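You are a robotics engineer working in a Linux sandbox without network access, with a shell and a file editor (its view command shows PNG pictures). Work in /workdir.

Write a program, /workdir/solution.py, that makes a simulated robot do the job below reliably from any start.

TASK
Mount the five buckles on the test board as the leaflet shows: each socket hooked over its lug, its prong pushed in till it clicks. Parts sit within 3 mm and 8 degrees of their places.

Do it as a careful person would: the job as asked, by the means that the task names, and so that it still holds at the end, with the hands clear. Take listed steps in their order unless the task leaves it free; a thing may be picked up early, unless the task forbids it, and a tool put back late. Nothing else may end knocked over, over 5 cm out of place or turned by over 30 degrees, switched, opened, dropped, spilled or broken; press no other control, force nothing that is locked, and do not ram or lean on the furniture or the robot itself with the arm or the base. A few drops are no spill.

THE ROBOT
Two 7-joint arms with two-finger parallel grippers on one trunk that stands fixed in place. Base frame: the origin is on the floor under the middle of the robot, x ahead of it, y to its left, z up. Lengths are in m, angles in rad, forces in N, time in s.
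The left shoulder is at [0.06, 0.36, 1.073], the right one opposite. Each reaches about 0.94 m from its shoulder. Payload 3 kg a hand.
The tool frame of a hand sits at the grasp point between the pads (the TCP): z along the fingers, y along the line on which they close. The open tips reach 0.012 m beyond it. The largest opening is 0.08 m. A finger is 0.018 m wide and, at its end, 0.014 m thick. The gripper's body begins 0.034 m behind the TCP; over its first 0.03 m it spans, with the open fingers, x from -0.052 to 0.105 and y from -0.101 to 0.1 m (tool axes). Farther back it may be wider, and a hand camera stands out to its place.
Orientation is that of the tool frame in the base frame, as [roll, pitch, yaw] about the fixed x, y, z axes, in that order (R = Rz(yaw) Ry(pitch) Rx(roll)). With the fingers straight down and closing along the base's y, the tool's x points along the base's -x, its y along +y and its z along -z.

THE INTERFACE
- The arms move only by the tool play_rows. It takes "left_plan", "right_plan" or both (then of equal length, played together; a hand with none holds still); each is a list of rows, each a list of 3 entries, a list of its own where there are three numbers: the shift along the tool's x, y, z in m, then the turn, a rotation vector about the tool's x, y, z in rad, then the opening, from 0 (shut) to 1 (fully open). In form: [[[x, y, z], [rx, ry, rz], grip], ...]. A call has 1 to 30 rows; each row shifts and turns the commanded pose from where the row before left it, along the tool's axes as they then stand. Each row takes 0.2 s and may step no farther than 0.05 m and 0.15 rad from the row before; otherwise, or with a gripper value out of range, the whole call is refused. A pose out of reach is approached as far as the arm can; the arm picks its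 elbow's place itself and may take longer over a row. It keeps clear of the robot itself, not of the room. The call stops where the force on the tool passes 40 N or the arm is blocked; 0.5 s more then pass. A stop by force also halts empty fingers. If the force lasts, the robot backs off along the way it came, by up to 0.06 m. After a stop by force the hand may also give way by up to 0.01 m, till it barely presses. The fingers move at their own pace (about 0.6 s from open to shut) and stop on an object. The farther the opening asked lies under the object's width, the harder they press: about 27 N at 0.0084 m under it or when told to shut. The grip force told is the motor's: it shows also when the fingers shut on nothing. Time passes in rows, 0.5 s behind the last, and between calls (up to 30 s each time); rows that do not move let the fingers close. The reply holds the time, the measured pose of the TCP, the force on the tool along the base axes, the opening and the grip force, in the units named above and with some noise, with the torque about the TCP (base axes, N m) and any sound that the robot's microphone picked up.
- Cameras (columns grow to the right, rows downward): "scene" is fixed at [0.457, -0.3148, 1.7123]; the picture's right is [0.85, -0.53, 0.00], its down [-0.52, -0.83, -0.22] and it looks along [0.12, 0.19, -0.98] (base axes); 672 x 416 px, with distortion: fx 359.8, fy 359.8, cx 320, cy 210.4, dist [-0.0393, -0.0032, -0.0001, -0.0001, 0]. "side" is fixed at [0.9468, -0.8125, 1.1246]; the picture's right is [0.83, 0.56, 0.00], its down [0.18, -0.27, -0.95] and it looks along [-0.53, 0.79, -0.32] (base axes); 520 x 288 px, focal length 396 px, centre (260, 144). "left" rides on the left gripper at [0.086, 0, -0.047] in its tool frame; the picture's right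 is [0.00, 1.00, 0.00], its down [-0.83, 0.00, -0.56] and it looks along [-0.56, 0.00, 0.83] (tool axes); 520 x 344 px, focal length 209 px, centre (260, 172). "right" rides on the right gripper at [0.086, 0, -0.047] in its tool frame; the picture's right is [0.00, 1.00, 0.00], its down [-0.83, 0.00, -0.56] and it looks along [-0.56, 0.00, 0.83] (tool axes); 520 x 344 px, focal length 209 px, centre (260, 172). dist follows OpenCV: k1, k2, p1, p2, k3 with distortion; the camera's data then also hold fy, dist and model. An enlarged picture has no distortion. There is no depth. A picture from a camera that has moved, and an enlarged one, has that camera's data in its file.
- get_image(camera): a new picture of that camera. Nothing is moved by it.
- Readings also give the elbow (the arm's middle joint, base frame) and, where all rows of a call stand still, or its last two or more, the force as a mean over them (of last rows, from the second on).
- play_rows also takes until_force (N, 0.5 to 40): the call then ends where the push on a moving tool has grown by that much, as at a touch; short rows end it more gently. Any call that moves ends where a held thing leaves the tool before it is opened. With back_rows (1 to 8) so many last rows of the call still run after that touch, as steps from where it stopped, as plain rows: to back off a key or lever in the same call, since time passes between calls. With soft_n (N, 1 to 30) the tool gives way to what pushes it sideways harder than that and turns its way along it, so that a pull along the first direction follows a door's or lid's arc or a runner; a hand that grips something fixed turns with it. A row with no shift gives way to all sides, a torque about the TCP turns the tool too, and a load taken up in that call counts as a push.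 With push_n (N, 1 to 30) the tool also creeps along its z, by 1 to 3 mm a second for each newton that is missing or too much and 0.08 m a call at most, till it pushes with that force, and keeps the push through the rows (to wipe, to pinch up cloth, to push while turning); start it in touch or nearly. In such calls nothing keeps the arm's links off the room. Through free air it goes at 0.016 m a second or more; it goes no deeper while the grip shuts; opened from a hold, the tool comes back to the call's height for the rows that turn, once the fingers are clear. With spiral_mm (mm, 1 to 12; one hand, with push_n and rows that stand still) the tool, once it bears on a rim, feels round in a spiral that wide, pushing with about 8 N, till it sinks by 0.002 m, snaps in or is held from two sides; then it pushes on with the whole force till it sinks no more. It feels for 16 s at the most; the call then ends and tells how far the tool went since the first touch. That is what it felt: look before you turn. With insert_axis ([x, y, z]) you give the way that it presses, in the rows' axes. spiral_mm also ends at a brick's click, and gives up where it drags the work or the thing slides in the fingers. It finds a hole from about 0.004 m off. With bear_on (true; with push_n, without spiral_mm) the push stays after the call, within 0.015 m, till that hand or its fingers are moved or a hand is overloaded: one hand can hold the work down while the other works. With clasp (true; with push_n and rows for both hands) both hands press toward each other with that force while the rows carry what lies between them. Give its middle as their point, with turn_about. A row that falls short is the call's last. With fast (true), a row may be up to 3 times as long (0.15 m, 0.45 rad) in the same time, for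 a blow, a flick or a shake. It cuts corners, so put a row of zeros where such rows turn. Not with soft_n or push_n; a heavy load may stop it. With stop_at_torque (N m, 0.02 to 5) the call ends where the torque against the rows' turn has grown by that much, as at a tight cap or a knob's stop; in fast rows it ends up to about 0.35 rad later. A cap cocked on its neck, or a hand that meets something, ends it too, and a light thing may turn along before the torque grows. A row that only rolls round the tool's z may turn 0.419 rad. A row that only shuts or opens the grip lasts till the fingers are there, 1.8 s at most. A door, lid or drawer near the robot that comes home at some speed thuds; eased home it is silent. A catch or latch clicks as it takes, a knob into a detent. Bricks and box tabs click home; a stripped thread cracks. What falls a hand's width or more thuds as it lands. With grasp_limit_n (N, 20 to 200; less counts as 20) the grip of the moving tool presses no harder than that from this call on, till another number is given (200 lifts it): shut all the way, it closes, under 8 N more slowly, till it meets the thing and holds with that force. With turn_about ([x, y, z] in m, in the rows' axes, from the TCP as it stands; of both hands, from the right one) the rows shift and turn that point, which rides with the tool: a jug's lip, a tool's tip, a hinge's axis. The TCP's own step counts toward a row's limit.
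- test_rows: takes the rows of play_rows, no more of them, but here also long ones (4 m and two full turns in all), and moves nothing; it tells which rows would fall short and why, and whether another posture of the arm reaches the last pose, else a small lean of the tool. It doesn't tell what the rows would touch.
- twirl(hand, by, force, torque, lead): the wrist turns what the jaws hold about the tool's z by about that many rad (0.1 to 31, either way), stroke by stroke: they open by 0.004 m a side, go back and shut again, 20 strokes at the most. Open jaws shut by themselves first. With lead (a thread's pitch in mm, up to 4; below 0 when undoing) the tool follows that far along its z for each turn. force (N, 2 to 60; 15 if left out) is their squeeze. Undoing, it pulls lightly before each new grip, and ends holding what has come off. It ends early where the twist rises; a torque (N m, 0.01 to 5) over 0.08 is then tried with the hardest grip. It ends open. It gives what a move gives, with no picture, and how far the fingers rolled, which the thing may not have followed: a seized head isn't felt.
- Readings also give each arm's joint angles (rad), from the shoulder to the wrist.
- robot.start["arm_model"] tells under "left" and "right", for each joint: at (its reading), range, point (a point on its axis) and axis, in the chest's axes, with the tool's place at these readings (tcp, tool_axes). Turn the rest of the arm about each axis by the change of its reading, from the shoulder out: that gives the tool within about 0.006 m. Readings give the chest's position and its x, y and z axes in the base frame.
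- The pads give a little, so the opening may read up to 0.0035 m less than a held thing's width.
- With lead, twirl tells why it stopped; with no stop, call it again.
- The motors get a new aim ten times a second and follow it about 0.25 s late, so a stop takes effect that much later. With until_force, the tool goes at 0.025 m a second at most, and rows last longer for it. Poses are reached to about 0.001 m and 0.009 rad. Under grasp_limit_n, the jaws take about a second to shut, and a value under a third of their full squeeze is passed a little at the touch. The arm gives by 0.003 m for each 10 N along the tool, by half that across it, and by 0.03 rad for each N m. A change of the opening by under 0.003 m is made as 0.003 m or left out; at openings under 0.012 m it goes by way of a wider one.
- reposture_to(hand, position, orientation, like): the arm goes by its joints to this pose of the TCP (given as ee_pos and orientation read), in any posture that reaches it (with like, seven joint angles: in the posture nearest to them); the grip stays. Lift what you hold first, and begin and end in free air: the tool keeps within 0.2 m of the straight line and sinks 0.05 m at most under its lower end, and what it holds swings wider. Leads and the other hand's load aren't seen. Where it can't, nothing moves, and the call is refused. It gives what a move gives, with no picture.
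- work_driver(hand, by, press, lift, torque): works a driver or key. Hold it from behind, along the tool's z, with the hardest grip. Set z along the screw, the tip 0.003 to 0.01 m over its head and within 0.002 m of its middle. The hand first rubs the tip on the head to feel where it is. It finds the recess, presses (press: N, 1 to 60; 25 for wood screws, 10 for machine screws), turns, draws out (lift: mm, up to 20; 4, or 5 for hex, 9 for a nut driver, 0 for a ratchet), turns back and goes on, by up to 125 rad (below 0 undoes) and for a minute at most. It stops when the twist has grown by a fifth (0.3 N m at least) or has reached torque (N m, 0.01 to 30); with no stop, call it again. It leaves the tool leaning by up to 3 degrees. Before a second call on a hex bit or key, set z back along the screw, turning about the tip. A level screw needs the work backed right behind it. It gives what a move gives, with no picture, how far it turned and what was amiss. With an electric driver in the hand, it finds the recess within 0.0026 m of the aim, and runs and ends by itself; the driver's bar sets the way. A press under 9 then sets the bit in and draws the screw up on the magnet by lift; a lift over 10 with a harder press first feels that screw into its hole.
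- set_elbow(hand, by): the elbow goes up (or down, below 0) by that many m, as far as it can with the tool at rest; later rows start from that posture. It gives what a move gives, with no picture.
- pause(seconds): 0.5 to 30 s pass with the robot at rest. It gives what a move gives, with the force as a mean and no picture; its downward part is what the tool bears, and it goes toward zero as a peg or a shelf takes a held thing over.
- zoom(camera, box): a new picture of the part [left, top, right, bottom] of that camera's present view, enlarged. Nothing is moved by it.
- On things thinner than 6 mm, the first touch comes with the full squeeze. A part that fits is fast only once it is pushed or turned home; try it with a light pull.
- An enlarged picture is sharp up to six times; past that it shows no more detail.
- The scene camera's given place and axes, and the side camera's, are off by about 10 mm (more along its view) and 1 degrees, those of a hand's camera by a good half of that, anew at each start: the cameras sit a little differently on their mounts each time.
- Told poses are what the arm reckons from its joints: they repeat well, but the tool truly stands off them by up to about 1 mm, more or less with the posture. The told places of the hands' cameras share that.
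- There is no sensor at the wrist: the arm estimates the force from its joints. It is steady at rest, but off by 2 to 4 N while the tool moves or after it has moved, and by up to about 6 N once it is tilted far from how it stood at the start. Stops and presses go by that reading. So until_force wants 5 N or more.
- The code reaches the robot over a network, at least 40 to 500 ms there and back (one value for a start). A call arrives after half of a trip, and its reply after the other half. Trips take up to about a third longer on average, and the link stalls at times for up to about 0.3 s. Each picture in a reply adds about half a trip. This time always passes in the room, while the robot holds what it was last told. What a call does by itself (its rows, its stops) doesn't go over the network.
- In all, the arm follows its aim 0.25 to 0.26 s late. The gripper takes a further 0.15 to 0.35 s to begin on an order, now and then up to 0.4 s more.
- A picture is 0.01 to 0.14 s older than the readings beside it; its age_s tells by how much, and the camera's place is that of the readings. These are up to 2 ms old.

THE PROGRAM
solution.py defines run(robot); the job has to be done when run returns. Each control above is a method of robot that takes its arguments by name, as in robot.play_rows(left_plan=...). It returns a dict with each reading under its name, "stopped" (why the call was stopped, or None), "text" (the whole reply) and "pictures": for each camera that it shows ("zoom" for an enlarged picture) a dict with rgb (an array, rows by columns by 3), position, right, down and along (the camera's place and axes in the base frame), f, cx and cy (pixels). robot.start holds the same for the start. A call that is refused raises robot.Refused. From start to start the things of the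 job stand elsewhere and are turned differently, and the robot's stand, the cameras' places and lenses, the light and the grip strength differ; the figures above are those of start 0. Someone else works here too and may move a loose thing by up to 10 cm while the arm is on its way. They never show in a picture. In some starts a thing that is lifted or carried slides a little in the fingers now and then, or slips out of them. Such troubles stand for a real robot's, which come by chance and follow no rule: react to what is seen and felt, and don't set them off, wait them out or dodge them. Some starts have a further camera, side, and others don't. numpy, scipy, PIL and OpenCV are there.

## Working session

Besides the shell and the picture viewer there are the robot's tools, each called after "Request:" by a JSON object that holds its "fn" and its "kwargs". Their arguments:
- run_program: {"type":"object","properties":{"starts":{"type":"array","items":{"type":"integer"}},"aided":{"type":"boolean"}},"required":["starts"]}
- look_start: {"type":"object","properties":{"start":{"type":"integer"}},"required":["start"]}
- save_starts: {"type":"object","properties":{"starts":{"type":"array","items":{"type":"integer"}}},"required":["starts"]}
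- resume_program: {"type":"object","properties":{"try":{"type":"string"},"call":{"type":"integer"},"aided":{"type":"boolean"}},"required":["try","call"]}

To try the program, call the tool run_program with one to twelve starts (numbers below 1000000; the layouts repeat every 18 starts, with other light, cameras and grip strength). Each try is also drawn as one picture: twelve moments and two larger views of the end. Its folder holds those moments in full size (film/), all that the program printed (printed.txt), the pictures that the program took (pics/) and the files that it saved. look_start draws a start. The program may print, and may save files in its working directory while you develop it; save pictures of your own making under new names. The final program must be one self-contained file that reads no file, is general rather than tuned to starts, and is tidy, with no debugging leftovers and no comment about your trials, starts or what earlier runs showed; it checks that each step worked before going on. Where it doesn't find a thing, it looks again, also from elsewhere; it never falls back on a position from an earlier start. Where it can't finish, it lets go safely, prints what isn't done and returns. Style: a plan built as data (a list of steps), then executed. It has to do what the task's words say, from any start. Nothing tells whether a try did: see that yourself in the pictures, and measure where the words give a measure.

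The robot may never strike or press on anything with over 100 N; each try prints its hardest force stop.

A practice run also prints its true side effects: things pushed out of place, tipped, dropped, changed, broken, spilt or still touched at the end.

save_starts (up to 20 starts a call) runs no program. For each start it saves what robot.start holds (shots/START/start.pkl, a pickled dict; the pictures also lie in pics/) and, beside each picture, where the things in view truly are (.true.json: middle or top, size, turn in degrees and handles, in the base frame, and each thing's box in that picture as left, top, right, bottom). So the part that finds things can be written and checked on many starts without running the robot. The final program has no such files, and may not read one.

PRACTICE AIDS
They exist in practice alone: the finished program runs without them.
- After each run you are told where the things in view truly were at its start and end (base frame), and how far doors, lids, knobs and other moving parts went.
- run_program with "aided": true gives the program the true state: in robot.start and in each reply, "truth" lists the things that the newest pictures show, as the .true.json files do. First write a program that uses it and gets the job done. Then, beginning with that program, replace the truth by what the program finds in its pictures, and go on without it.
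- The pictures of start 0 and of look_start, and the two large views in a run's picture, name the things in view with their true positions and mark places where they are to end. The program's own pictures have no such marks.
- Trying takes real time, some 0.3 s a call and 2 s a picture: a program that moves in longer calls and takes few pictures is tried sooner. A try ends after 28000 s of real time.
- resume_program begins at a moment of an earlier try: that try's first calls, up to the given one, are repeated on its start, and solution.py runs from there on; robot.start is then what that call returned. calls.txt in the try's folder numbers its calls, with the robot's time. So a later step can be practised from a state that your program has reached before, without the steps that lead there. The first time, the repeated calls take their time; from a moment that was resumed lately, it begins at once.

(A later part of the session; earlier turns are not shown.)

```bash
cd /workdir && cat src/a_geom.py src/b_shapes.py src/d_arm.py
```

```text
"""Mount five buckles on the test board: every socket over its lug, then every prong into its socket.

The hand cameras are calibrated on the board, and parts are found by laying drawings of them on the
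edges in a picture. The job is the list PLAN at the end of this file: each step has a test that tells
whether it is done, and the first step that is not done is always the next one to be carried out.
"""

import contextlib
import copy
import functools
import itertools
from collections import Counter, namedtuple

import cv2
import numpy as np
from scipy.ndimage import gaussian_filter1d
from scipy.optimize import least_squares
from scipy.spatial.transform import Rotation
from scipy.stats import siegelslopes

MM = 1e-3
DEG = np.pi / 180


# ---------------------------------------------------------------------------
# Poses: 4 x 4 matrices
# ---------------------------------------------------------------------------

def rigid(shift=(0, 0, 0), turn=(0, 0, 0)):
    """The pose with this origin and this rotation vector."""
    pose = np.eye(4)
    pose[:3, :3] = cv2.Rodrigues(np.array(turn, float))[0]
    pose[:3, 3] = shift
    return pose


def shifted(x=0.0, y=0.0, z=0.0):
    return rigid((x, y, z))


def raised(pose, height):
    return shifted(z=height) @ pose


def level(place, yaw):
    return rigid(place, (0, 0, yaw))


def inverse(pose):
    return np.linalg.inv(pose)


def carried(pose, points):
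    """Points of a frame, expressed in the frame that the pose is given in."""
    return np.asarray(points, float) @ pose[:3, :3].T + pose[:3, 3]


def turn_of(pose):
    return Rotation.from_matrix(pose[:3, :3]).as_rotvec()


def yaw_of(pose):
    return np.arctan2(pose[1, 0], pose[0, 0])


def upright_axis(pose):
    return np.argmax(abs(pose[2, :3]))


def wrapped(angle):
    return (angle + np.pi) % (2 * np.pi) - np.pi


def apart(a, b):
    """Distance and angle between two poses."""
    step = inverse(a) @ b
    return np.linalg.norm(step[:3, 3]), np.linalg.norm(turn_of(step))


def between(a, b, step, turn):
    """Evenly spaced poses that lead from a to b, ending at b."""
    distance, angle = apart(a, b)
    count = int(max(1, np.ceil(distance / step), np.ceil(angle / turn)))
    rotation = turn_of(inverse(a) @ b)
    shift = b[:3, 3] - a[:3, 3]
    return [rigid(share * shift) @ a @ rigid(turn=share * rotation)
            for share in np.arange(1, count + 1) / count]


def tool_at(place, heading=0.0, lean=0.0):
    """A tool pose with the fingers down, in a level frame.

    At heading 0 the jaws close along x and the hand camera looks along +y.
    A positive lean points the fingers the way that the camera looks.
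    """
    fingers_down = np.eye(4)
    fingers_down[:3, :3] = [[0, -1, 0], [-1, 0, 0], [0, 0, -1]]
    return level(place, heading) @ rigid(turn=(lean, 0, 0)) @ fingers_down


def heading_of(tool):
    return np.arctan2(-tool[1, 1], -tool[0, 1])


def box_points(x, y, z, spacing=1.0):
    """A grid of points that fills a box, corners included."""
    axes = [np.linspace(low, high, int((high - low) / spacing) + 2) for low, high in (x, y, z)]
    return np.stack(np.meshgrid(*axes), -1).reshape(-1, 3)


# ---------------------------------------------------------------------------
# The kit. Drawings are in mm: x to the right, y the way a prong goes in, z up.
# A socket's origin lies under the middle of its mouth and a prong's under the
# middle of its shoulder, so the halves of a shut buckle have the same pose.
# The board's origin is the middle of its top face.
# ---------------------------------------------------------------------------

STRAP = {"red": 15, "yellow": 20, "green": 25, "blue": 32, "black": 40}
BRIGHT = ("red", "yellow", "green", "blue")
LUG_X = {"red": -128.5, "yellow": -76.0, "green": -18.5, "blue": 45.0, "black": 116.0}
LUG_Y, LUG_HEIGHT = 52.6, 16.0
MARK_Y = (-75.8, -64.0)
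BOARD_HALF, BOARD_THICKNESS = (157.1, 79.6), 16.0
SLOT_FROM_END = 7.4
PRONG_BODY = 23.05


def mirrored(half):
    half = np.array(half, float)
    return np.vstack([half, half[::-1] * [-1, 1]])


def oblong(width, near, far, x=0.0):
    return mirrored([(width / 2, near), (width / 2, far)]) + [x, 0]


def arc(x, y, radius, start, end, count):
    return [(x + radius * np.cos(a), y + radius * np.sin(a)) for a in np.linspace(start, end, count)]


def chain(outline, z, closed=True):
    corners = [(x, y, z) for x, y in outline]
    return list(zip(corners, corners[1:] + corners[:closed]))


class Shape:
    """A thing as the edges that a camera sees of it and the upright prisms that fill it."""

    CELL = 0.25

    def __init__(self, edges, prisms, spacing):
        points, tangents = [], []
        for start, end in np.array(edges, float):
            length = np.linalg.norm(end - start)
            count = max(1, int(length / spacing))
            points += [start + (end - start) * (k + 0.5) / count for k in range(count)]
            tangents += [(end - start) / length] * count
        self.points, self.tangents = np.array(points) * MM, np.array(tangents)
        self.edges, self.prisms = edges, prisms
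        outlines = np.vstack([outline for outline, _, _ in prisms])
        self.top = max(high for _, _, high in prisms)
        self.corners = box_points(*zip(outlines.min(0), outlines.max(0)), (0, self.top), 1e3) * MM
        self.middle = self.corners.mean(0)
        self.origin = outlines.min(0) - 1
        size = ((outlines.max(0) + 1 - self.origin) / self.CELL).astype(int)
        self.low, self.high = np.full((2, size[1], size[0]), np.nan, np.float32)
        for outline, low, high in prisms:
            cells = np.zeros(self.low.shape, np.uint8)
            cv2.fillPoly(cells, [np.round((outline - self.origin) / self.CELL).astype(np.int32)], 1)
            inside = cv2.erode(cells, np.ones((3, 3))) > 0
            self.low[inside], self.high[inside] = low + 0.05, high - 0.05

    def visible_from(self, eye):
        """Which edge points the thing itself does not hide from an eye in its frame."""
        rays = eye - self.points
        rays /= np.linalg.norm(rays, axis=1, keepdims=True)
        probes = self.points[:, None] / MM + np.arange(0.6, 40, 0.5)[:, None] * rays[:, None]
        cells = np.round((probes[..., :2] - self.origin) / self.CELL).astype(int)
        column = cells[..., 0].clip(0, self.low.shape[1] - 1)
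        row = cells[..., 1].clip(0, self.low.shape[0] - 1)
        return ~((probes[..., 2] > self.low[row, column]) & (probes[..., 2] < self.high[row, column])).any(1)


class Part:
    """One half of a buckle; its sizes grow with the width of the strap.

    The jaws take it at its `waist`, and fingertips slide it by its `back`.
    Its `seat`, and its `lane` on the free ground before that, are poses on the board.
    """

    def __init__(self, colour, kind):
        self.colour, self.kind, self.name = colour, kind, f"{colour} {kind}"
        strap = STRAP[colour]
        extra = strap - 15
        width, height = strap + 8, 10.85 + 0.098 * extra
        socket_length = 32.15 + 0.652 * extra
        arm_length = 18.27 + 0.649 * extra
        notch = (8.5 + 0.263 * extra, 17.4 + 0.53 * extra)
        if kind == "socket":
            self.shape = self._socket(strap, width, height, socket_length, notch, 3.75 + 0.112 * extra)
            self.waist = (notch[1] + socket_length - 4) / 2 * MM
            self.back = socket_length / 2 * MM
        else:
            self.shape = self._prong(strap, width, height, arm_length)
            self.waist = -13 * MM
            self.back = -PRONG_BODY / 2 * MM
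        self.size = np.ptp(self.shape.corners, axis=0)
        self.seat = shifted(LUG_X[colour] * MM, (LUG_Y + SLOT_FROM_END - socket_length) * MM)
        self.lane = self.seat @ shifted(y=-(arm_length + 24 if kind == "prong" else 72) * MM)

    @staticmethod
    def _socket(strap, width, height, length, notch, notch_depth):
        half_chord = (notch[1] - notch[0]) / 2
        radius = (half_chord ** 2 + notch_depth ** 2) / (2 * notch_depth)
        sweep = np.arcsin(half_chord / radius)
        outline = mirrored(
            [(width / 2, 0)]
            + arc(width / 2 - notch_depth + radius, np.mean(notch), radius, np.pi + sweep, np.pi - sweep, 9)
            + arc(width / 2 - 4, length - 4, 4, 0, np.pi / 2, 6))
        slot = oblong(strap, length - SLOT_FROM_END - 3, length - SLOT_FROM_END + 3)
        mouth = oblong(width - 4, 2.05, height - 1.85)
        edges = chain(outline, 0) + chain(outline, height) + chain(slot, height)
        edges += [((a[0], 0, a[1]), (b[0], 0, b[1])) for a, b in chain(mouth, 0)]
        edges += [((x, y, 0), (x, y, height)) for x in (-width / 2, width / 2) for y in (0, *notch)]
        return Shape(edges, [(outline, 0, height)], 0.8)

    @staticmethod
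    def _prong(strap, width, height, length):
        side, low, high = width / 2, 2.4, height - 2.4
        body = mirrored(arc(side - 4, 4 - PRONG_BODY, 4, -np.pi / 2, 0, 6) + [(side, 0)])
        barb = (1.58 + 0.427 * length, 2.2 + 0.659 * length)
        arm = np.array([(side - 3, 0), (side - 3, barb[0]), (side - 1.15, barb[0]), (side - 1.15, barb[1]),
                        (side - 4.7, length), (side - 6.6, length), (side - 5.23, barb[0]), (side - 5.23, 0)])
        guide = oblong(1.43 + 0.113 * strap, 0, 0.797 * length)
        tines = [arm, arm * [-1, 1], guide]
        edges = chain(body, 0) + chain(body, height)
        edges += chain(oblong(strap, -11.2, -7.1), height) + chain(oblong(strap, -18.74, -14.6), height)
        edges += [((x, 0, 0), (x, 0, height)) for x in (-side, side)]
        for tine in tines:
            edges += chain(tine, low, closed=False) + chain(tine, high, closed=False)
        return Shape(edges, [(body, 0, height)] + [(tine, low, high) for tine in tines], 0.8)


def board_shape():
    """The board's outline, its colour marks and its lugs."""
    edges = chain(oblong(2 * BOARD_HALF[0], -BOARD_HALF[1], BOARD_HALF[1]), 0)
    prisms = []
    for colour, x in LUG_X.items():
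        edges += chain(oblong(STRAP[colour] + 6.75, *MARK_Y, x), 0)
        width, near, far = STRAP[colour] - 1.75, LUG_Y - 2.2, LUG_Y + 2.2
        side = [(width / 2, 0), (width / 2, LUG_HEIGHT - 2.2), (width / 2 - 1.75, LUG_HEIGHT - 0.4)]
        for a, b in chain(mirrored(side) + [x, 0], 0):
            edges += [((a[0], y, a[1]), (b[0], y, b[1])) for y in (near, far)]
        prisms.append((oblong(width, near, far, x), 0, LUG_HEIGHT - 1.2))
    return Shape(edges, prisms, 1.5)


BOARD = board_shape()
BOARD_PLATE = MM * box_points((-BOARD_HALF[0], BOARD_HALF[0]), (-BOARD_HALF[1], BOARD_HALF[1]),
                              (-BOARD_THICKNESS, 0), 1e3)
LUGS = [MM * box_points((x - STRAP[colour] / 2, x + STRAP[colour] / 2), (LUG_Y - 3, LUG_Y + 3), (0, LUG_HEIGHT), 1e3)
        for colour, x in LUG_X.items()]
TABLE_Z = -BOARD_THICKNESS * MM
SOCKETS = {colour: Part(colour, "socket") for colour in STRAP}
PRONGS = {colour: Part(colour, "prong") for colour in STRAP}
PARTS = [*SOCKETS.values(), *PRONGS.values()]


def buckle_shape(colour):
    socket, prong = SOCKETS[colour].shape, PRONGS[colour].shape
    return Shape(socket.edges + prong.edges, prong.prisms + socket.prisms, 0.8)


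# ---------------------------------------------------------------------------
# An arm
# ---------------------------------------------------------------------------

FULL_OPENING = 80 * MM
FINGER_END, FINGER_HALF_WIDTH = 13 * MM, 9 * MM
WRIST_BACK, WRIST_ASIDE = 0.207, 0.088
FULL_FOLD, FULL_STRETCH = 0.22, 0.72
HANDS_APART = 0.165
WRIST_SWING, ELBOW_DRIFT = 155 * DEG, 35 * DEG
LONGEST_CALL = 30


class Trouble(Exception):
    """Something went wrong; the message tells what."""


def finger_boxes(opening):
    """The tips and roots of both fingers as ranges along the tool's axes."""
    return [((-half, half), sorted((side * opening / 2, side * (opening / 2 + thickness))), depth)
            for side in (-1, 1)
            for half, thickness, depth in ((FINGER_HALF_WIDTH, 14.5 * MM, (-6 * MM, FINGER_END)),
                                           (10.5 * MM, 26 * MM, (-34 * MM, -6 * MM)))]


HAND_BOXES = MM * np.array([
    [(-21, 21), (-101, 101), (-60, -34)],
    [(-30, 30), (-101, 101), (-100, -60)],
    [(-52, -30), (-15, 15), (-90, -50)],
    [(78, 110), (-21, 21), (-72, -38)],
    [(30, 80), (-15, 15), (-100, -60)],
    [(-50, 50), (-50, 50), (-290, -100)]])
HAND_BODY = np.vstack([box_points(*box, 16 * MM) for box in HAND_BOXES])


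@functools.lru_cache(maxsize=None)
def hand_points(opening):
    """Points that fill the hand, set closest in the fingertips."""
    return np.vstack([HAND_BODY] + [box_points(*box, 3.5 * MM if box[2][1] > 0 else 9 * MM)
                                    for box in finger_boxes(opening)])


class Arm:
    """One arm with its gripper and its camera."""

    def __init__(self, robot, side):
        self.robot, self.side = robot, side
        model = robot.start["arm_model"][side]
        self.shoulder = np.add(robot.start["chest position"], model["point"][0])
        self.home = tool_at(self.shoulder + [0.32, 0, 0.08], -90 * DEG)
        self.first_joint_sense = np.sign(model["axis"][0][2])
        self.jaws = FULL_OPENING
        self.frame = self.fix = np.eye(4)
        self.calibrated = False
        self.heard = ""
        self.read(robot.start)
        self.lens = View(robot.start["pictures"][side])
        self.mount = inverse(self.pose) @ self.lens.told

    @property
    def pose(self):
        return self.frame @ self.told

    def read(self, reply):
        angles = reply[f"{self.side}_orientation"]
        self.told = rigid(reply[f"{self.side}_ee_pos"], Rotation.from_euler("xyz", angles).as_rotvec())
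        self.joints = reply[f"{self.side}_joint angles"]
        self.opening = reply[f"{self.side}_opening"]
        self.force = np.array(reply[f"{self.side}_ft_force"])
        self.stopped = reply.get("stopped")
        self.heard += str(reply.get("heard", ""))

    def clicked(self):
        return "snap" in self.heard or "click" in self.heard

    def slack(self, tool):
        """By how much a tool pose lies within the arm's reach, at its far or its near end."""
        flange = carried(tool, (0, 0, -WRIST_BACK)) - self.shoulder
        along = flange @ tool[:3, 2]
        wrist = np.hypot(along, np.linalg.norm(flange - along * tool[:3, 2]) - WRIST_ASIDE)
        return min(FULL_STRETCH - wrist, wrist - FULL_FOLD, np.linalg.norm(flange[:2]) - FULL_FOLD)

    def bearing(self, place):
        return np.arctan2(*(place - self.shoulder)[1::-1])

    def easy_heading(self, place):
        """The heading that leaves the last joint in the middle of its range."""
        return self.bearing(place) - (45 if self.side == "right" else 135) * DEG

    def twist(self, tool):
        return wrapped(heading_of(tool) - self.easy_heading(tool[:3, 3]))

    def has_room(self, tool, margin=0.0):
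        """Whether a tool pose has this much slack and keeps clear of the other arm at its home."""
        gap = carried(tool, (0, 0, -WRIST_BACK)) - self.home[:3, 3] * [1, -1, 1]
        return self.slack(tool) > margin and np.linalg.norm([*gap[:2], min(gap[2], 0)]) > HANDS_APART

    def can_reach(self, tool, margin=0.0):
        return self.has_room(tool, margin) and abs(self.twist(tool)) < WRIST_SWING

    def within_reach(self, tool, margin):
        """A tool pose, shifted towards the shoulder or away from it if it lacks room."""
        outward = (tool[:3, 3] - self.shoulder) * [1, 1, 0]
        outward /= np.linalg.norm(outward)
        options = (rigid(shift * outward) @ tool for shift in sorted(spaced(0.4, 0.01), key=abs))
        return next((option for option in options if self.has_room(option, margin)), tool)

    def viewpoint(self, eye, heading, lean):
        """A tool pose that brings the camera as near to this place and heading as is easy to reach."""
        easy, bias = self.easy_heading(eye), self.twist(self.pose) / 2
        twist = np.clip(wrapped(heading - easy - bias) + bias, -125 * DEG, 125 * DEG)
        tool = tool_at((0, 0, 0), easy + twist, lean)
        return self.within_reach(rigid(eye - carried(tool, self.mount[:3, 3])) @ tool, 40 * MM)

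    def plan(self, poses):
        """The rows that lead through these poses, as an argument for the robot."""
        steps = [inverse(a) @ b for a, b in zip([self.pose] + poses, poses)]
        rows = [[step[:3, 3].tolist(), turn_of(step).tolist(), self.jaws / FULL_OPENING] for step in steps]
        return {f"{self.side}_plan": rows}

    def follow(self, poses, **options):
        """Go through these poses, unless something stops the arm."""
        for first in range(0, len(poses), LONGEST_CALL):
            self.read(self.robot.play_rows(**self.plan(poses[first:first + LONGEST_CALL]), **options))
            if self.stopped:
                break

    def move(self, target, step, **options):
        self.follow(between(self.pose, target, step, 0.05), **options)

    def path(self, stations):
        """Poses that lead through the stations, with the wrist turning the way that its range allows."""
        poses = [self.pose]
        for station in stations:
            turn = self.twist(station) - self.twist(poses[-1])
            if abs(turn) > 90 * DEG:
                middle = (station[:3, 3] + poses[-1][:3, 3]) / 2
                halfway = tool_at(middle, self.easy_heading(middle) + self.twist(poses[-1]) + turn / 2)
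                poses += between(poses[-1], halfway, 30 * MM, 0.12)
            distance, angle = apart(poses[-1], station)
            if distance > 0.1 * MM or angle > 0.1 * DEG:
                poses += between(poses[-1], station, 30 * MM, 0.12) + [station]
        return poses[1:]

    def travel(self, stations):
        """Go briskly through free air."""
        self.follow(self.path(stations))
        if self.stopped:
            raise Trouble(f"the {self.side} arm did not get through: {self.stopped}")
        distance, angle = apart(self.pose, stations[-1])
        if distance > 10 * MM or angle > 5 * DEG:
            raise Trouble(f"the {self.side} arm fell short")

    def unwind(self):
        """Bring the elbow back over the line from the shoulder to the hand, if it has drifted aside."""
        if abs(self.joints[2]) > ELBOW_DRIFT:
            upright = np.array(self.joints, float)
            upright[[0, 2, 4]] = self.first_joint_sense * self.bearing(self.told[:3, 3]), 0, 0
            angles = Rotation.from_matrix(self.told[:3, :3]).as_euler("xyz")
            with contextlib.suppress(self.robot.Refused):
                self.read(self.robot.reposture_to(hand=self.side, position=self.told[:3, 3].tolist(),
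                                                  orientation=angles.tolist(), like=upright.tolist()))

    def lower(self, target, step, force):
        """Go down to a pose, but only till the hand touches; gives the height that is left."""
        self.move(target, step, until_force=force)
        return self.pose[2, 3] - target[2, 3]

    def set_jaws(self, opening):
        self.jaws = min(opening, FULL_OPENING)
        self.follow([self.pose] * 3)

    def look(self, points=None, margin=0.0):
        """A picture from the hand camera, enlarged on these points if any are given."""
        if points is None:
            picture = self.robot.get_image(camera=self.side)["pictures"][self.side]
        else:
            camera, size = self.pose @ self.mount @ self.fix, self.lens.size
            pixels = self.lens.project(points, camera)
            pad = margin * self.lens.focal / np.linalg.norm(np.mean(points, 0) - camera[:3, 3])
            low, high = pixels.min(0) - pad, pixels.max(0) + pad
            half = size / 2 * np.clip(((high - low) / size).max(), 1 / 6, 0.95)
            middle = np.clip((low + high) / 2, half, size - half)
            box = np.round([*(middle - half), *(middle + half)]).astype(int).tolist()
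            picture = self.robot.zoom(camera=self.side, box=box)["pictures"]["zoom"]
        view = View(picture, self.fix, self.frame)
        for box in finger_boxes(self.opening):
            view.hide(carried(self.pose, box_points(*box)))
        return view

    def settle(self):
        self.read(self.robot.pause(seconds=0.5))
```

```bash
cd /workdir && cat src/c_vision.py src/e_map.py
```

```text
# ---------------------------------------------------------------------------
# Pictures
# ---------------------------------------------------------------------------

# `support` is the share of a thing's edges that were found; `extent` counts edges that coincide only once.
Fit = namedtuple("Fit", "pose support extent")

SPOT_HEIGHT = 6 * MM
ON_EDGE = [rigid(turn=np.multiply(turn, DEG)) for turn in ((0, 90, 0), (90, 0, 0), (-90, 0, 0))]


class View:
    """An undistorted picture with its camera, which truly stands at `frame` @ its told pose @ `fix`."""

    def __init__(self, picture, fix=np.eye(4), frame=np.eye(4)):
        self.rgb = np.asarray(picture["rgb"], np.float32)
        self.size = np.array(self.rgb.shape[1::-1])
        self.focal = picture["f"]
        self.centre = np.array([picture["cx"], picture["cy"]]) - 0.5
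        axes = np.column_stack([picture["right"], picture["down"], picture["along"]])
        self.told = frame @ rigid(picture["position"], Rotation.from_matrix(axes).as_rotvec())
        self.camera = self.told @ fix
        self.hidden = np.zeros(self.rgb.shape[:2], np.uint8)

    def project(self, points, camera=None):
        seen = carried(inverse(self.camera if camera is None else camera), points)
        return self.centre + self.focal * seen[..., :2] / np.maximum(seen[..., 2:], 1e-3)

    def on_plane(self, pixels, height):
        """Where the rays through these pixels meet the level plane at this height."""
        flat = (np.atleast_2d(pixels) - self.centre) / self.focal
        rays = np.column_stack([flat, np.ones(len(flat))]) @ self.camera[:3, :3].T
        eye = self.camera[:3, 3]
        return eye + rays * ((height - eye[2]) / np.minimum(rays[:, 2:], -1e-3))

    def scale_at(self, point):
        """Pixels to the metre near a point."""
        return self.focal / np.linalg.norm(point - self.camera[:3, 3])

    def outline(self, corners):
        """A mask of the part of the picture that a thing with these corners covers."""
        hull = cv2.convexHull(np.round(self.project(corners).clip(-1e4, 1e4)).astype(np.int32))
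        return cv2.fillConvexPoly(np.zeros_like(self.hidden), hull, 1)

    def hide(self, corners):
        if carried(inverse(self.camera), corners)[:, 2].min() > 5 * MM:
            self.hidden |= self.outline(corners)

    def shows(self, pixels, border=3):
        inside = ((pixels > border) & (pixels < self.size - 1 - border)).all(-1)
        cells = np.round(pixels.clip(0, self.size - 1)).astype(int)
        return inside & (self.hidden[cells[..., 1], cells[..., 0]] == 0)


def sample(image, pixels, border=cv2.BORDER_REPLICATE):
    pixels = pixels.astype(np.float32)
    return cv2.remap(image, pixels[..., 0], pixels[..., 1], cv2.INTER_LINEAR, borderMode=border)


def shares(pixels, size):
    """Weights with which points that fall on the same spot of a picture count as one."""
    _, spot, counts = np.unique(np.floor(pixels / size) @ [1, 1e5], return_inverse=True, return_counts=True)
    return 1 / counts[spot]


def find_edges(view, pixels, normals, reach):
    """Offset and strength of the best colour edge within `reach` pixels along each normal."""
    step = max(0.4, reach / 20)
    blur = max(0.9, reach / 8)
    offsets = np.arange(-np.ceil((reach + 2 * blur) / step), np.ceil((reach + 2 * blur) / step) + 1) * step
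    lines = pixels[:, None] + offsets[:, None] * normals[:, None]
    along = normals[:, None, ::-1] * [1, -1]
    profiles = sum(sample(view.rgb, lines + k * along) for k in range(-2, 3)) / 5
    slopes = np.linalg.norm(gaussian_filter1d(profiles, blur / step, axis=1, order=1, mode="nearest"), axis=-1)
    before, here, after = slopes[:, :-2], slopes[:, 1:-1], slopes[:, 2:]
    offsets = offsets[1:-1]
    peaks = (here > before) & (here >= after) & (abs(offsets) <= reach)
    best = np.arange(len(pixels)), np.argmax(peaks * np.sqrt(here) * np.exp(-(offsets / reach) ** 2), axis=1)
    bend = np.minimum(before[best] - 2 * here[best] + after[best], -1e-6)
    nudge = (0.5 * (before[best] - after[best]) / bend).clip(-0.5, 0.5)
    return offsets[best[1]] + nudge * step, peaks[best] * here[best] * 2.5 * blur / step


def match_edges(view, shape, pose, camera, reach):
    """Pair the visible edge points of a shape with edges in the picture."""
    points = carried(pose, shape.points)
    pixels = view.project(points, camera)
    chosen = np.flatnonzero(view.shows(pixels) & shape.visible_from(carried(inverse(pose), camera[:3, 3])))
    if not len(chosen):
        return shape.points[chosen], pixels[chosen], pixels[chosen], np.zeros(0)
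    pixels = pixels[chosen]
    ahead = view.project(points[chosen] + 0.1 * MM * shape.tangents[chosen] @ pose[:3, :3].T, camera) - pixels
    normals = ahead[:, ::-1] * [1, -1] / np.linalg.norm(ahead, axis=1, keepdims=True).clip(1e-9)
    offsets, strengths = find_edges(view, pixels, normals, reach)
    weights = ((strengths - 4) / 16).clip(0, 1)
    return shape.points[chosen], pixels + offsets[:, None] * normals, normals, weights


def align(shape, views, place, spread, reach):
    """Find the numbers that lay a shape's edges on those in the pictures.

    `place` turns the numbers into the shape's pose and one camera pose for each view,
    `spread` tells how far each number is likely to be from zero, and `reach` how far off
    an edge may be at first. Also gives the support and the extent of the fit.
    """
    spread = np.array(spread, float)
    numbers = np.zeros(len(spread))
    pose, _ = place(numbers)
    scales = [view.scale_at(carried(pose, shape.middle)) for view in views]
    widest = max(scales) * reach
    for shrink in [0.7 ** k for k in range(30) if widest * 0.7 ** k > 2] + [0, 0]:
        pose, cameras = place(numbers)
        reaches = [max(2.0, scale * reach * shrink) for scale in scales]
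        matches = [match_edges(view, shape, pose, camera, width)
                   for view, camera, width in zip(views, cameras, reaches)]
        weights = np.concatenate([match[3] for match in matches])

        def misses(trial):
            pose, cameras = place(trial)
            return np.concatenate([
                ((view.project(carried(pose, points), camera) - pixels) * normals).sum(1) / width
                for view, camera, width, (points, pixels, normals, _) in zip(views, cameras, reaches, matches)])

        miss = misses(numbers)
        slopes = np.array([(misses(numbers + 0.01 * step) - miss) / 0.01 for step in np.diag(spread)]).T
        change = np.zeros(len(spread))
        for softness in (0.7, 0.4, 0.3):
            weighted = slopes.T * weights / (1 + ((miss + slopes @ change) / softness) ** 2)
            change = -np.linalg.solve(weighted @ slopes + np.eye(len(spread)), weighted @ miss + numbers / spread)
        numbers = numbers + change * spread
    found = np.sqrt(weights) * (abs(misses(numbers)) < 0.6)
    once = np.concatenate([shares(match[1], 0.4 * MM * scale) for match, scale in zip(matches, scales)])
    return numbers, found.sum() / max(len(found), 40), found @ once / max(len(found), 40)


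def fit(shape, views, guess, shift, turn, reach):
    """Refine a thing's pose; `shift` and `turn` tell how unsure the guess is about the thing's axes."""
    pivot = rigid(shape.middle)

    def place(numbers):
        return guess @ pivot @ rigid(numbers[:3], numbers[3:]) @ inverse(pivot), [view.camera for view in views]

    numbers, support, extent = align(shape, views, place, np.maximum([*shift, *turn], 1e-6), reach)
    return Fit(place(numbers)[0], support, extent)


def spaced(reach, step):
    """Values from -reach to reach, about a step apart, zero among them."""
    return np.linspace(-reach, reach, 1 + 2 * int(np.ceil(reach / step)))


def best_match(shape, view, guess, pivot, axis, shift, turn, step):
    """The pose at which a shape best meets a picture's edges, of those that a turn about one
    of its axes through `pivot` and a slide across that axis give."""
    stride = step * view.scale_at(carried(guess, shape.middle))
    smooth = cv2.GaussianBlur(view.rgb, (0, 0), max(0.8, 0.43 * stride))
    across, down = (cv2.Sobel(smooth, -1, *order) for order in ((1, 0), (0, 1)))
    tensor = np.dstack([(across ** 2 - down ** 2).sum(-1), 2 * (across * down).sum(-1)])
    size = np.linalg.norm(tensor, axis=-1, keepdims=True)
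    grain = tensor / (size + 3 * np.median(size) + 1e-6) * (view.hidden == 0)[..., None]
    seen = np.flatnonzero(shape.visible_from(carried(inverse(guess), view.camera[:3, 3])))
    seen = seen[::1 + len(seen) // 250]
    slides = np.array(list(itertools.product(spaced(shift, step), repeat=2)))
    slides = np.insert(slides, axis, 0, axis=1) @ guess[:3, :3].T
    best, most = guess, -np.inf
    for angle in spaced(turn, step / (16 * MM)):
        pose = guess @ rigid(pivot, angle * np.eye(3)[axis]) @ rigid(-pivot)
        points = carried(pose, shape.points[seen])
        ahead = view.project(points + 0.1 * MM * shape.tangents[seen] @ pose[:3, :3].T) - view.project(points)
        angles = 2 * np.arctan2(ahead[:, 0], -ahead[:, 1])
        found = sample(grain, view.project(points + slides[:, None]), cv2.BORDER_CONSTANT)
        agreement = found[..., 0] * np.cos(angles) + found[..., 1] * np.sin(angles)
        scores = agreement @ shares(view.project(points), stride)
        if scores.max() > most:
            best, most = rigid(slides[scores.argmax()]) @ pose, scores.max()
    return best


def fit_lying(shape, view, guess, shift, turn):
    """The pose of a thing that rests on level ground within `shift` and `turn` of a guess."""
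    rough = best_match(shape, view, guess, shape.middle, upright_axis(guess), shift, turn, 0.7 * MM)
    up = np.eye(3)[upright_axis(guess)]
    return fit(shape, [view], rough, (1 - up) * 2 * MM, up * 3 * DEG, 1.2 * MM)


def fit_anyhow(shape, view, spot, rest=np.eye(4)):
    """The pose of a thing that is seen at a spot on the ground, tipped as by `rest` and turned any way."""
    tipped = rest @ rigid(-shape.middle)
    height = carried(tipped, shape.corners)[:, 2].max()
    middle = view.on_plane(view.project(spot + [0, 0, SPOT_HEIGHT]), spot[2] + height)[0]
    fits = []
    for quarter in range(4):
        guess = level(middle, quarter * 90 * DEG) @ tipped
        rough = best_match(shape, view, guess, shape.middle, upright_axis(guess), 12 * MM, 45 * DEG, 1.6 * MM)
        fits.append(fit_lying(shape, view, rough, 2 * MM, 4 * DEG))
    return max(fits, key=lambda found: found.support)


def fit_held(shape, view, tool, held):
    """The pose of a thing between the pads, where it may have slid and tipped since it was seen as `held`."""
    guess = tool @ held
    closing = np.argmax(abs(held[1, :3]))
    pivot = np.array([*inverse(held)[:2, 3], shape.middle[2]])
    rough = best_match(shape, view, guess, pivot, closing, 9 * MM, 25 * DEG, 1.0 * MM)
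    across = np.eye(3)[closing]
    stayed, slid = (fit(shape, [view], start, (2 - across) * MM, (1 + 3 * across) * DEG, 1.5 * MM)
                    for start in (guess, rough))
    return slid if slid.extent > stayed.extent + 0.03 else stayed


def chroma(rgb):
    """Redness and blueness as log ratios to green, and the log brightness."""
    logs = np.log(rgb + 8)
    return logs[..., 0] - logs[..., 1], logs[..., 2] - logs[..., 1], logs.mean(-1)


def colour_score(rgb, colour):
    """Above zero where a picture has one of the bright colours."""
    red, blue, _ = chroma(rgb)
    if colour == "red":
        return np.minimum(red - 0.42, blue + 0.25)
    if colour == "yellow":
        return np.minimum(-blue - 0.68, 0.4 - red)
    if colour == "green":
        return np.minimum(-red - 0.24, -blue)
    return np.minimum(blue - 0.33, 0.02 - red)


def has_colour(view, part, pose):
    """Whether a picture shows a part's own colour where its back would be in this pose."""
    half = part.size[0] / 2 - 3 * MM
    back = box_points((-half, half), (part.back - 9 * MM, part.back + 9 * MM), part.size[[2, 2]], 2 * MM)
    pixels = view.project(carried(pose, back))
    pixels = pixels[view.shows(pixels)]
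    if len(pixels) < len(back) / 4:
        return False
    rgb = np.median(sample(view.rgb, pixels[None])[0], axis=0)
    return part.colour == next((colour for colour in BRIGHT if colour_score(rgb, colour) > 0), "black")


def find_marks(view):
    """The board's pose from its row of colour marks, and the marks' pixels; or None."""
    smooth = cv2.GaussianBlur(view.rgb, (0, 0), 0.7)
    eye = view.camera[:3, 3]
    blobs = {}
    for colour in BRIGHT:
        _, _, stats, centres = cv2.connectedComponentsWithStats((colour_score(smooth, colour) > 0).astype(np.uint8))
        keep = 1 + np.flatnonzero(stats[1:, cv2.CC_STAT_AREA] >= 8)
        if not len(keep):
            return None
        spots, right, down = (view.on_plane(centres[keep] + step, eye[2] - 1) - eye
                              for step in ((0, 0), (1, 0), (0, 1)))
        areas = stats[keep, cv2.CC_STAT_AREA] * abs(np.cross(right - spots, down - spots)[:, 2])
        blobs[colour] = spots, areas, centres[keep]
    best, least = None, 1.0
    span = (LUG_X["blue"] - LUG_X["red"]) * MM
    for first, last in itertools.product(blobs["red"][0], blobs["blue"][0]):
        drop = span / max(np.linalg.norm(last - first), 1e-6)
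        if not 0.55 < eye[2] - drop < 0.95:
            continue
        cost, pixels = 0.0, []
        for colour in BRIGHT:
            spots, areas, centres = blobs[colour]
            due = first + (last - first) * (LUG_X[colour] - LUG_X["red"]) * MM / span
            area = (STRAP[colour] + 7) * (MARK_Y[1] - MARK_Y[0]) * MM ** 2
            costs = np.hypot(np.linalg.norm(spots - due, axis=1) * drop / (6 * MM),
                             np.log(areas.clip(1e-12) * drop ** 2 / area) / 0.8)
            cost = max(cost, costs.min())
            pixels.append(centres[costs.argmin()])
        if cost < least:
            at_red = level(eye + first * drop, np.arctan2(*(last - first)[1::-1]))
            best, least = (at_red @ shifted(-LUG_X["red"] * MM, -np.mean(MARK_Y) * MM), np.array(pixels)), cost
    return best


def calibrate(views):
    """The board's pose and a hand camera's fix from views of the board; or None."""
    sightings = [(view, marks) for view in views if (marks := find_marks(view))]
    if len(sightings) < 3:
        return None
    marks = MM * np.array([(LUG_X[colour], np.mean(MARK_Y), 0) for colour in BRIGHT])
    spread = np.array([10 * MM] * 3 + [1 * DEG] * 3 + [30 * MM] * 3 + [5 * DEG])

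    def unpack(numbers):
        return sightings[0][1][0] @ level(numbers[6:9], numbers[9]), rigid(numbers[:3], numbers[3:6])

    def misses(numbers):
        board, fix = unpack(numbers)
        return np.concatenate([(view.project(carried(board, marks), view.told @ fix) - pixels).ravel()
                               for view, (_, pixels) in sightings] + [0.5 * numbers / spread])

    rough = least_squares(misses, np.zeros(10), x_scale=spread, loss="soft_l1").x

    def place(numbers):
        board, fix = unpack(rough + numbers)
        return board, [view.told @ fix for view in views]

    numbers, support, _ = align(BOARD, views, place, spread, 6 * MM)
    return (*unpack(rough + numbers), support)


# ---------------------------------------------------------------------------
# What else stands on the table
# ---------------------------------------------------------------------------

def table_colour(view, board):
    """A picture's redness, blueness and brightness, and those of the table top round the board."""
    layers = chroma(cv2.GaussianBlur(view.rgb, (0, 0), 0.6))
    spots = box_points((-0.26, 0.26), (-0.19, 0.1), (TABLE_Z, TABLE_Z), 5 * MM)
    spots = spots[(abs(spots[:, :2]) > np.add(BOARD_HALF, 15) * MM).any(1)]
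    pixels = view.project(carried(board, spots))
    pixels = pixels[view.shows(pixels)]
    if len(pixels) < 200:
        return layers, np.full(3, np.nan)
    return layers, np.median(sample(np.dstack(layers), pixels[None])[0], axis=0)


def table_mask(view, board):
    """Where a picture shows the bare table top, in warm light or in cool."""
    (red, blue, light), top = table_colour(view, board)
    warmth = 0.57 * (red - top[0]) - 0.82 * (blue - top[1])
    tint = 0.82 * (red - top[0]) + 0.57 * (blue - top[1])
    like = (warmth > -0.115) & (warmth < 0.26) & (abs(tint) < 0.07) & (light > top[2] - 1.3) & (view.hidden == 0)
    total, count = (cv2.blur(np.float32(layer), (41, 41)) for layer in (warmth * like, like))
    like &= (warmth + 0.07) * count > total
    return cv2.morphologyEx(like.astype(np.uint8), cv2.MORPH_OPEN, np.ones((3, 3)))


def colour_spots(view, board, colour):
    """The places, on the table or on the board, of patches that may be a part of this colour."""
    if colour == "black":
        (red, blue, light), top = table_colour(view, board)
        mask = (light < top[2] - 0.6) & (abs(red) < 0.25) & (abs(blue - 0.1) < 0.28)
    else:
        mask = colour_score(cv2.GaussianBlur(view.rgb, (0, 0), 0.6), colour) > 0
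    mark = np.column_stack([oblong(STRAP[colour] + 13, MARK_Y[0] - 3, MARK_Y[1] + 3, LUG_X[colour]), np.zeros(4)])
    mask = mask & (view.hidden == 0) & (view.outline(carried(board, mark * MM)) == 0)
    mask = cv2.morphologyEx(mask.astype(np.uint8), cv2.MORPH_CLOSE, np.ones((3, 3)))
    open_ground = table_mask(view, board) | view.outline(carried(board, BOARD_PLATE))
    count, labels, stats, centres = cv2.connectedComponentsWithStats(mask)
    spots, eye = [], view.camera[:3, 3]
    for label in range(1, count):
        spot = view.on_plane(centres[label], board[2, 3] + SPOT_HEIGHT)[0]
        if (abs(carried(inverse(board), spot)[:2]) < np.multiply(BOARD_HALF, MM)).all():
            spot[2] = board[2, 3]
        else:
            spot = view.on_plane(centres[label], board[2, 3] + TABLE_Z + SPOT_HEIGHT)[0] - [0, 0, SPOT_HEIGHT]
        drop = eye[2] - spot[2]
        area = stats[label, cv2.CC_STAT_AREA] * (((spot - eye) @ view.camera[:3, 2]) ** 3 / drop / view.focal ** 2)
        if not 0.25 < area / np.prod(SOCKETS[colour].size[:2]) < 3:
            continue
        near, far = (cv2.dilate((labels == label).astype(np.uint8), np.ones((size, size))) for size in (7, 15))
        if open_ground[far > near].mean() > 0.3 and np.linalg.norm((spot - eye)[:2]) < drop:
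            spots.append(spot)
    return spots


def likeness(views, spots):
    """How well pictures agree, from -1 to 1, on the pattern that they show at a grid of spots."""
    patterns = []
    for view in views:
        pixels = view.project(spots)
        shown, grey = np.float32(view.shows(pixels)), np.log(sample(view.rgb, pixels).mean(-1) + 8)
        fine, coarse = (cv2.GaussianBlur(grey * shown, (0, 0), blur) / (cv2.GaussianBlur(shown, (0, 0), blur) + 1e-6)
                        for blur in (1, 4))
        patterns.append(((fine - coarse) * shown, shown))
    pairs = list(itertools.permutations(patterns, 2))
    together = sum((a * b).sum() for (a, _), (b, _) in pairs)
    return together / (sum((a ** 2 * shown).sum() for (a, _), (_, shown) in pairs) + 1e-6)


class Clutter:
    """A map of the room taken up by things other than the kit, in level layers.

    A cell counts as free once a camera has seen the table top through it, and so does
    a cell that has nothing under it to stand on or that lies over the leaflet's face.
    """

    CELL, LAYER, LAYERS = 4 * MM, 10 * MM, 29
    CORNER, SIZE = (-0.5, -0.42), (270, 200)

    def __init__(self, board, views, known):
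        """`known` holds the corners of the things that are to be left out."""
        self.origin = board @ shifted(*self.CORNER, TABLE_Z)
        masks = [table_mask(view, board) for view in views]
        seen = [sum(self.laid_out(mask, view, layer) for mask, view in zip(masks, views))
                for layer in range(self.LAYERS)]
        in_sight = sum(self.laid_out(1 - view.hidden, view, 0) for view in views)
        kit = np.zeros_like(in_sight)
        for corners in known:
            cv2.fillConvexPoly(kit, cv2.convexHull(np.round(self.cells(corners)[:, :2]).astype(np.int32)), 1)
        kit = cv2.dilate(kit, np.ones((5, 5)))
        top = self.table_top((2 * seen[0] >= in_sight) & (seen[0] > 1), kit, board)
        self.to_edge = self.distances_from(1 - top)
        taken = cv2.morphologyEx(top & (seen[0] == 0) & (1 - kit), cv2.MORPH_OPEN, np.ones((2, 2)))
        over_feet = cv2.dilate(taken, np.ones((5, 5)))
        layers, ceiling = [taken], self.leaflet_heights(taken, views, board)
        for layer, counts in enumerate(seen[1:], 1):
            grown = cv2.dilate(layers[-1], np.ones((3, 3)))
            layers.append(grown & over_feet & (counts == 0) & (ceiling > layer * self.LAYER))
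        self.distances = np.array([self.distances_from(layer) for layer in layers])

    def cells(self, points):
        return carried(inverse(self.origin), points) / [self.CELL, self.CELL, self.LAYER]

    def laid_out(self, mask, view, layer):
        """A picture's mask as the camera sees it through one layer."""
        lens = np.array([[view.focal, 0, view.centre[0]], [0, view.focal, view.centre[1]], [0, 0, 1]])
        plane = (inverse(view.camera) @ raised(self.origin, layer * self.LAYER))[:3, [0, 1, 3]]
        plane = lens @ plane * [self.CELL, self.CELL, 1]
        depth = plane[2, 0] * np.arange(self.SIZE[0]) + plane[2, 1] * np.arange(self.SIZE[1])[:, None] + plane[2, 2]
        return cv2.warpPerspective(mask, plane, self.SIZE, flags=cv2.WARP_INVERSE_MAP | cv2.INTER_NEAREST) & (depth > 0)

    def table_top(self, bare, kit, board):
        """The table's outline in front of the board's middle, taken to go on straight behind, where things hide it."""
        column, row, _ = np.round(self.cells(board[:3, 3])).astype(int)
        _, labels = cv2.connectedComponents(cv2.morphologyEx(bare | kit, cv2.MORPH_OPEN, np.ones((5, 5)))[:row + 1])
        rows, columns = np.nonzero((labels == labels[row, column]) & bare[:row + 1])
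        spots = np.int32([np.r_[columns, columns], np.r_[rows, np.full_like(rows, self.SIZE[1])]]).T
        return cv2.erode(cv2.fillConvexPoly(np.zeros_like(kit), cv2.convexHull(spots), 1), np.ones((3, 3)))

    def leaflet_heights(self, taken, views, board):
        """How high the leaflet, which leans back behind the board, stands in each cell; endless beside it."""
        column, row, _ = np.round(self.cells(carried(board, (0, BOARD_HALF[1] * MM, 0)))).astype(int)
        columns = np.arange(self.SIZE[0])
        fronts = row + taken[row:].argmax(0)
        slope, offset = siegelslopes(fronts[column - 40:column + 40], columns[column - 40:column + 40])
        _, runs = cv2.connectedComponents(np.uint8([abs(fronts - slope * columns - offset) < 2]))
        edge = columns[runs[0] == runs[0, column]]
        spots = np.float32([edge, fronts[edge]]).T * self.CELL
        right, ahead, *middle = cv2.fitLine(spots, cv2.DIST_L2, 0, 0.01, 0.01).ravel()
        foot = level((*middle, 0), np.arctan2(ahead, right))
        half = len(edge) * self.CELL / 2
        face = np.stack(np.meshgrid(spaced(half, 3 * MM), 0, np.arange(10, 160, 3) * MM), -1)[0]
        agreement, lean = max((likeness(views, carried(self.origin @ foot @ rigid(turn=(-lean, 0, 0)), face)), lean)
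                              for lean in np.arange(1, 50) * DEG)
        cells = np.dstack([*np.meshgrid(columns, np.arange(self.SIZE[1])), np.zeros(taken.shape)]) * self.CELL
        along, back, _ = carried(inverse(foot), cells).transpose(2, 0, 1)
        on_face = (abs(along) < half + 4 * self.CELL) & (back > -3 * self.CELL) & (agreement > 0.4)
        return np.where(on_face, back / np.tan(lean), np.inf)

    def distances_from(self, mask):
        return np.minimum(cv2.distanceTransform((mask == 0).astype(np.uint8), cv2.DIST_L2, 5), 100) * self.CELL

    def lookup(self, layers, points):
        cells = np.floor(self.cells(points) + [0.5, 0.5, 0]).astype(int)
        column, row, layer = cells.clip(0, np.array(layers.shape[::-1]) - 1).T
        return layers[layer, row, column][cells[:, 2] < self.LAYERS].min(initial=1.0)

    def clearance(self, points):
        return self.lookup(self.distances, points) - self.CELL / 2

    def inside_edge(self, points):
        return self.lookup(self.to_edge[None], points)
```

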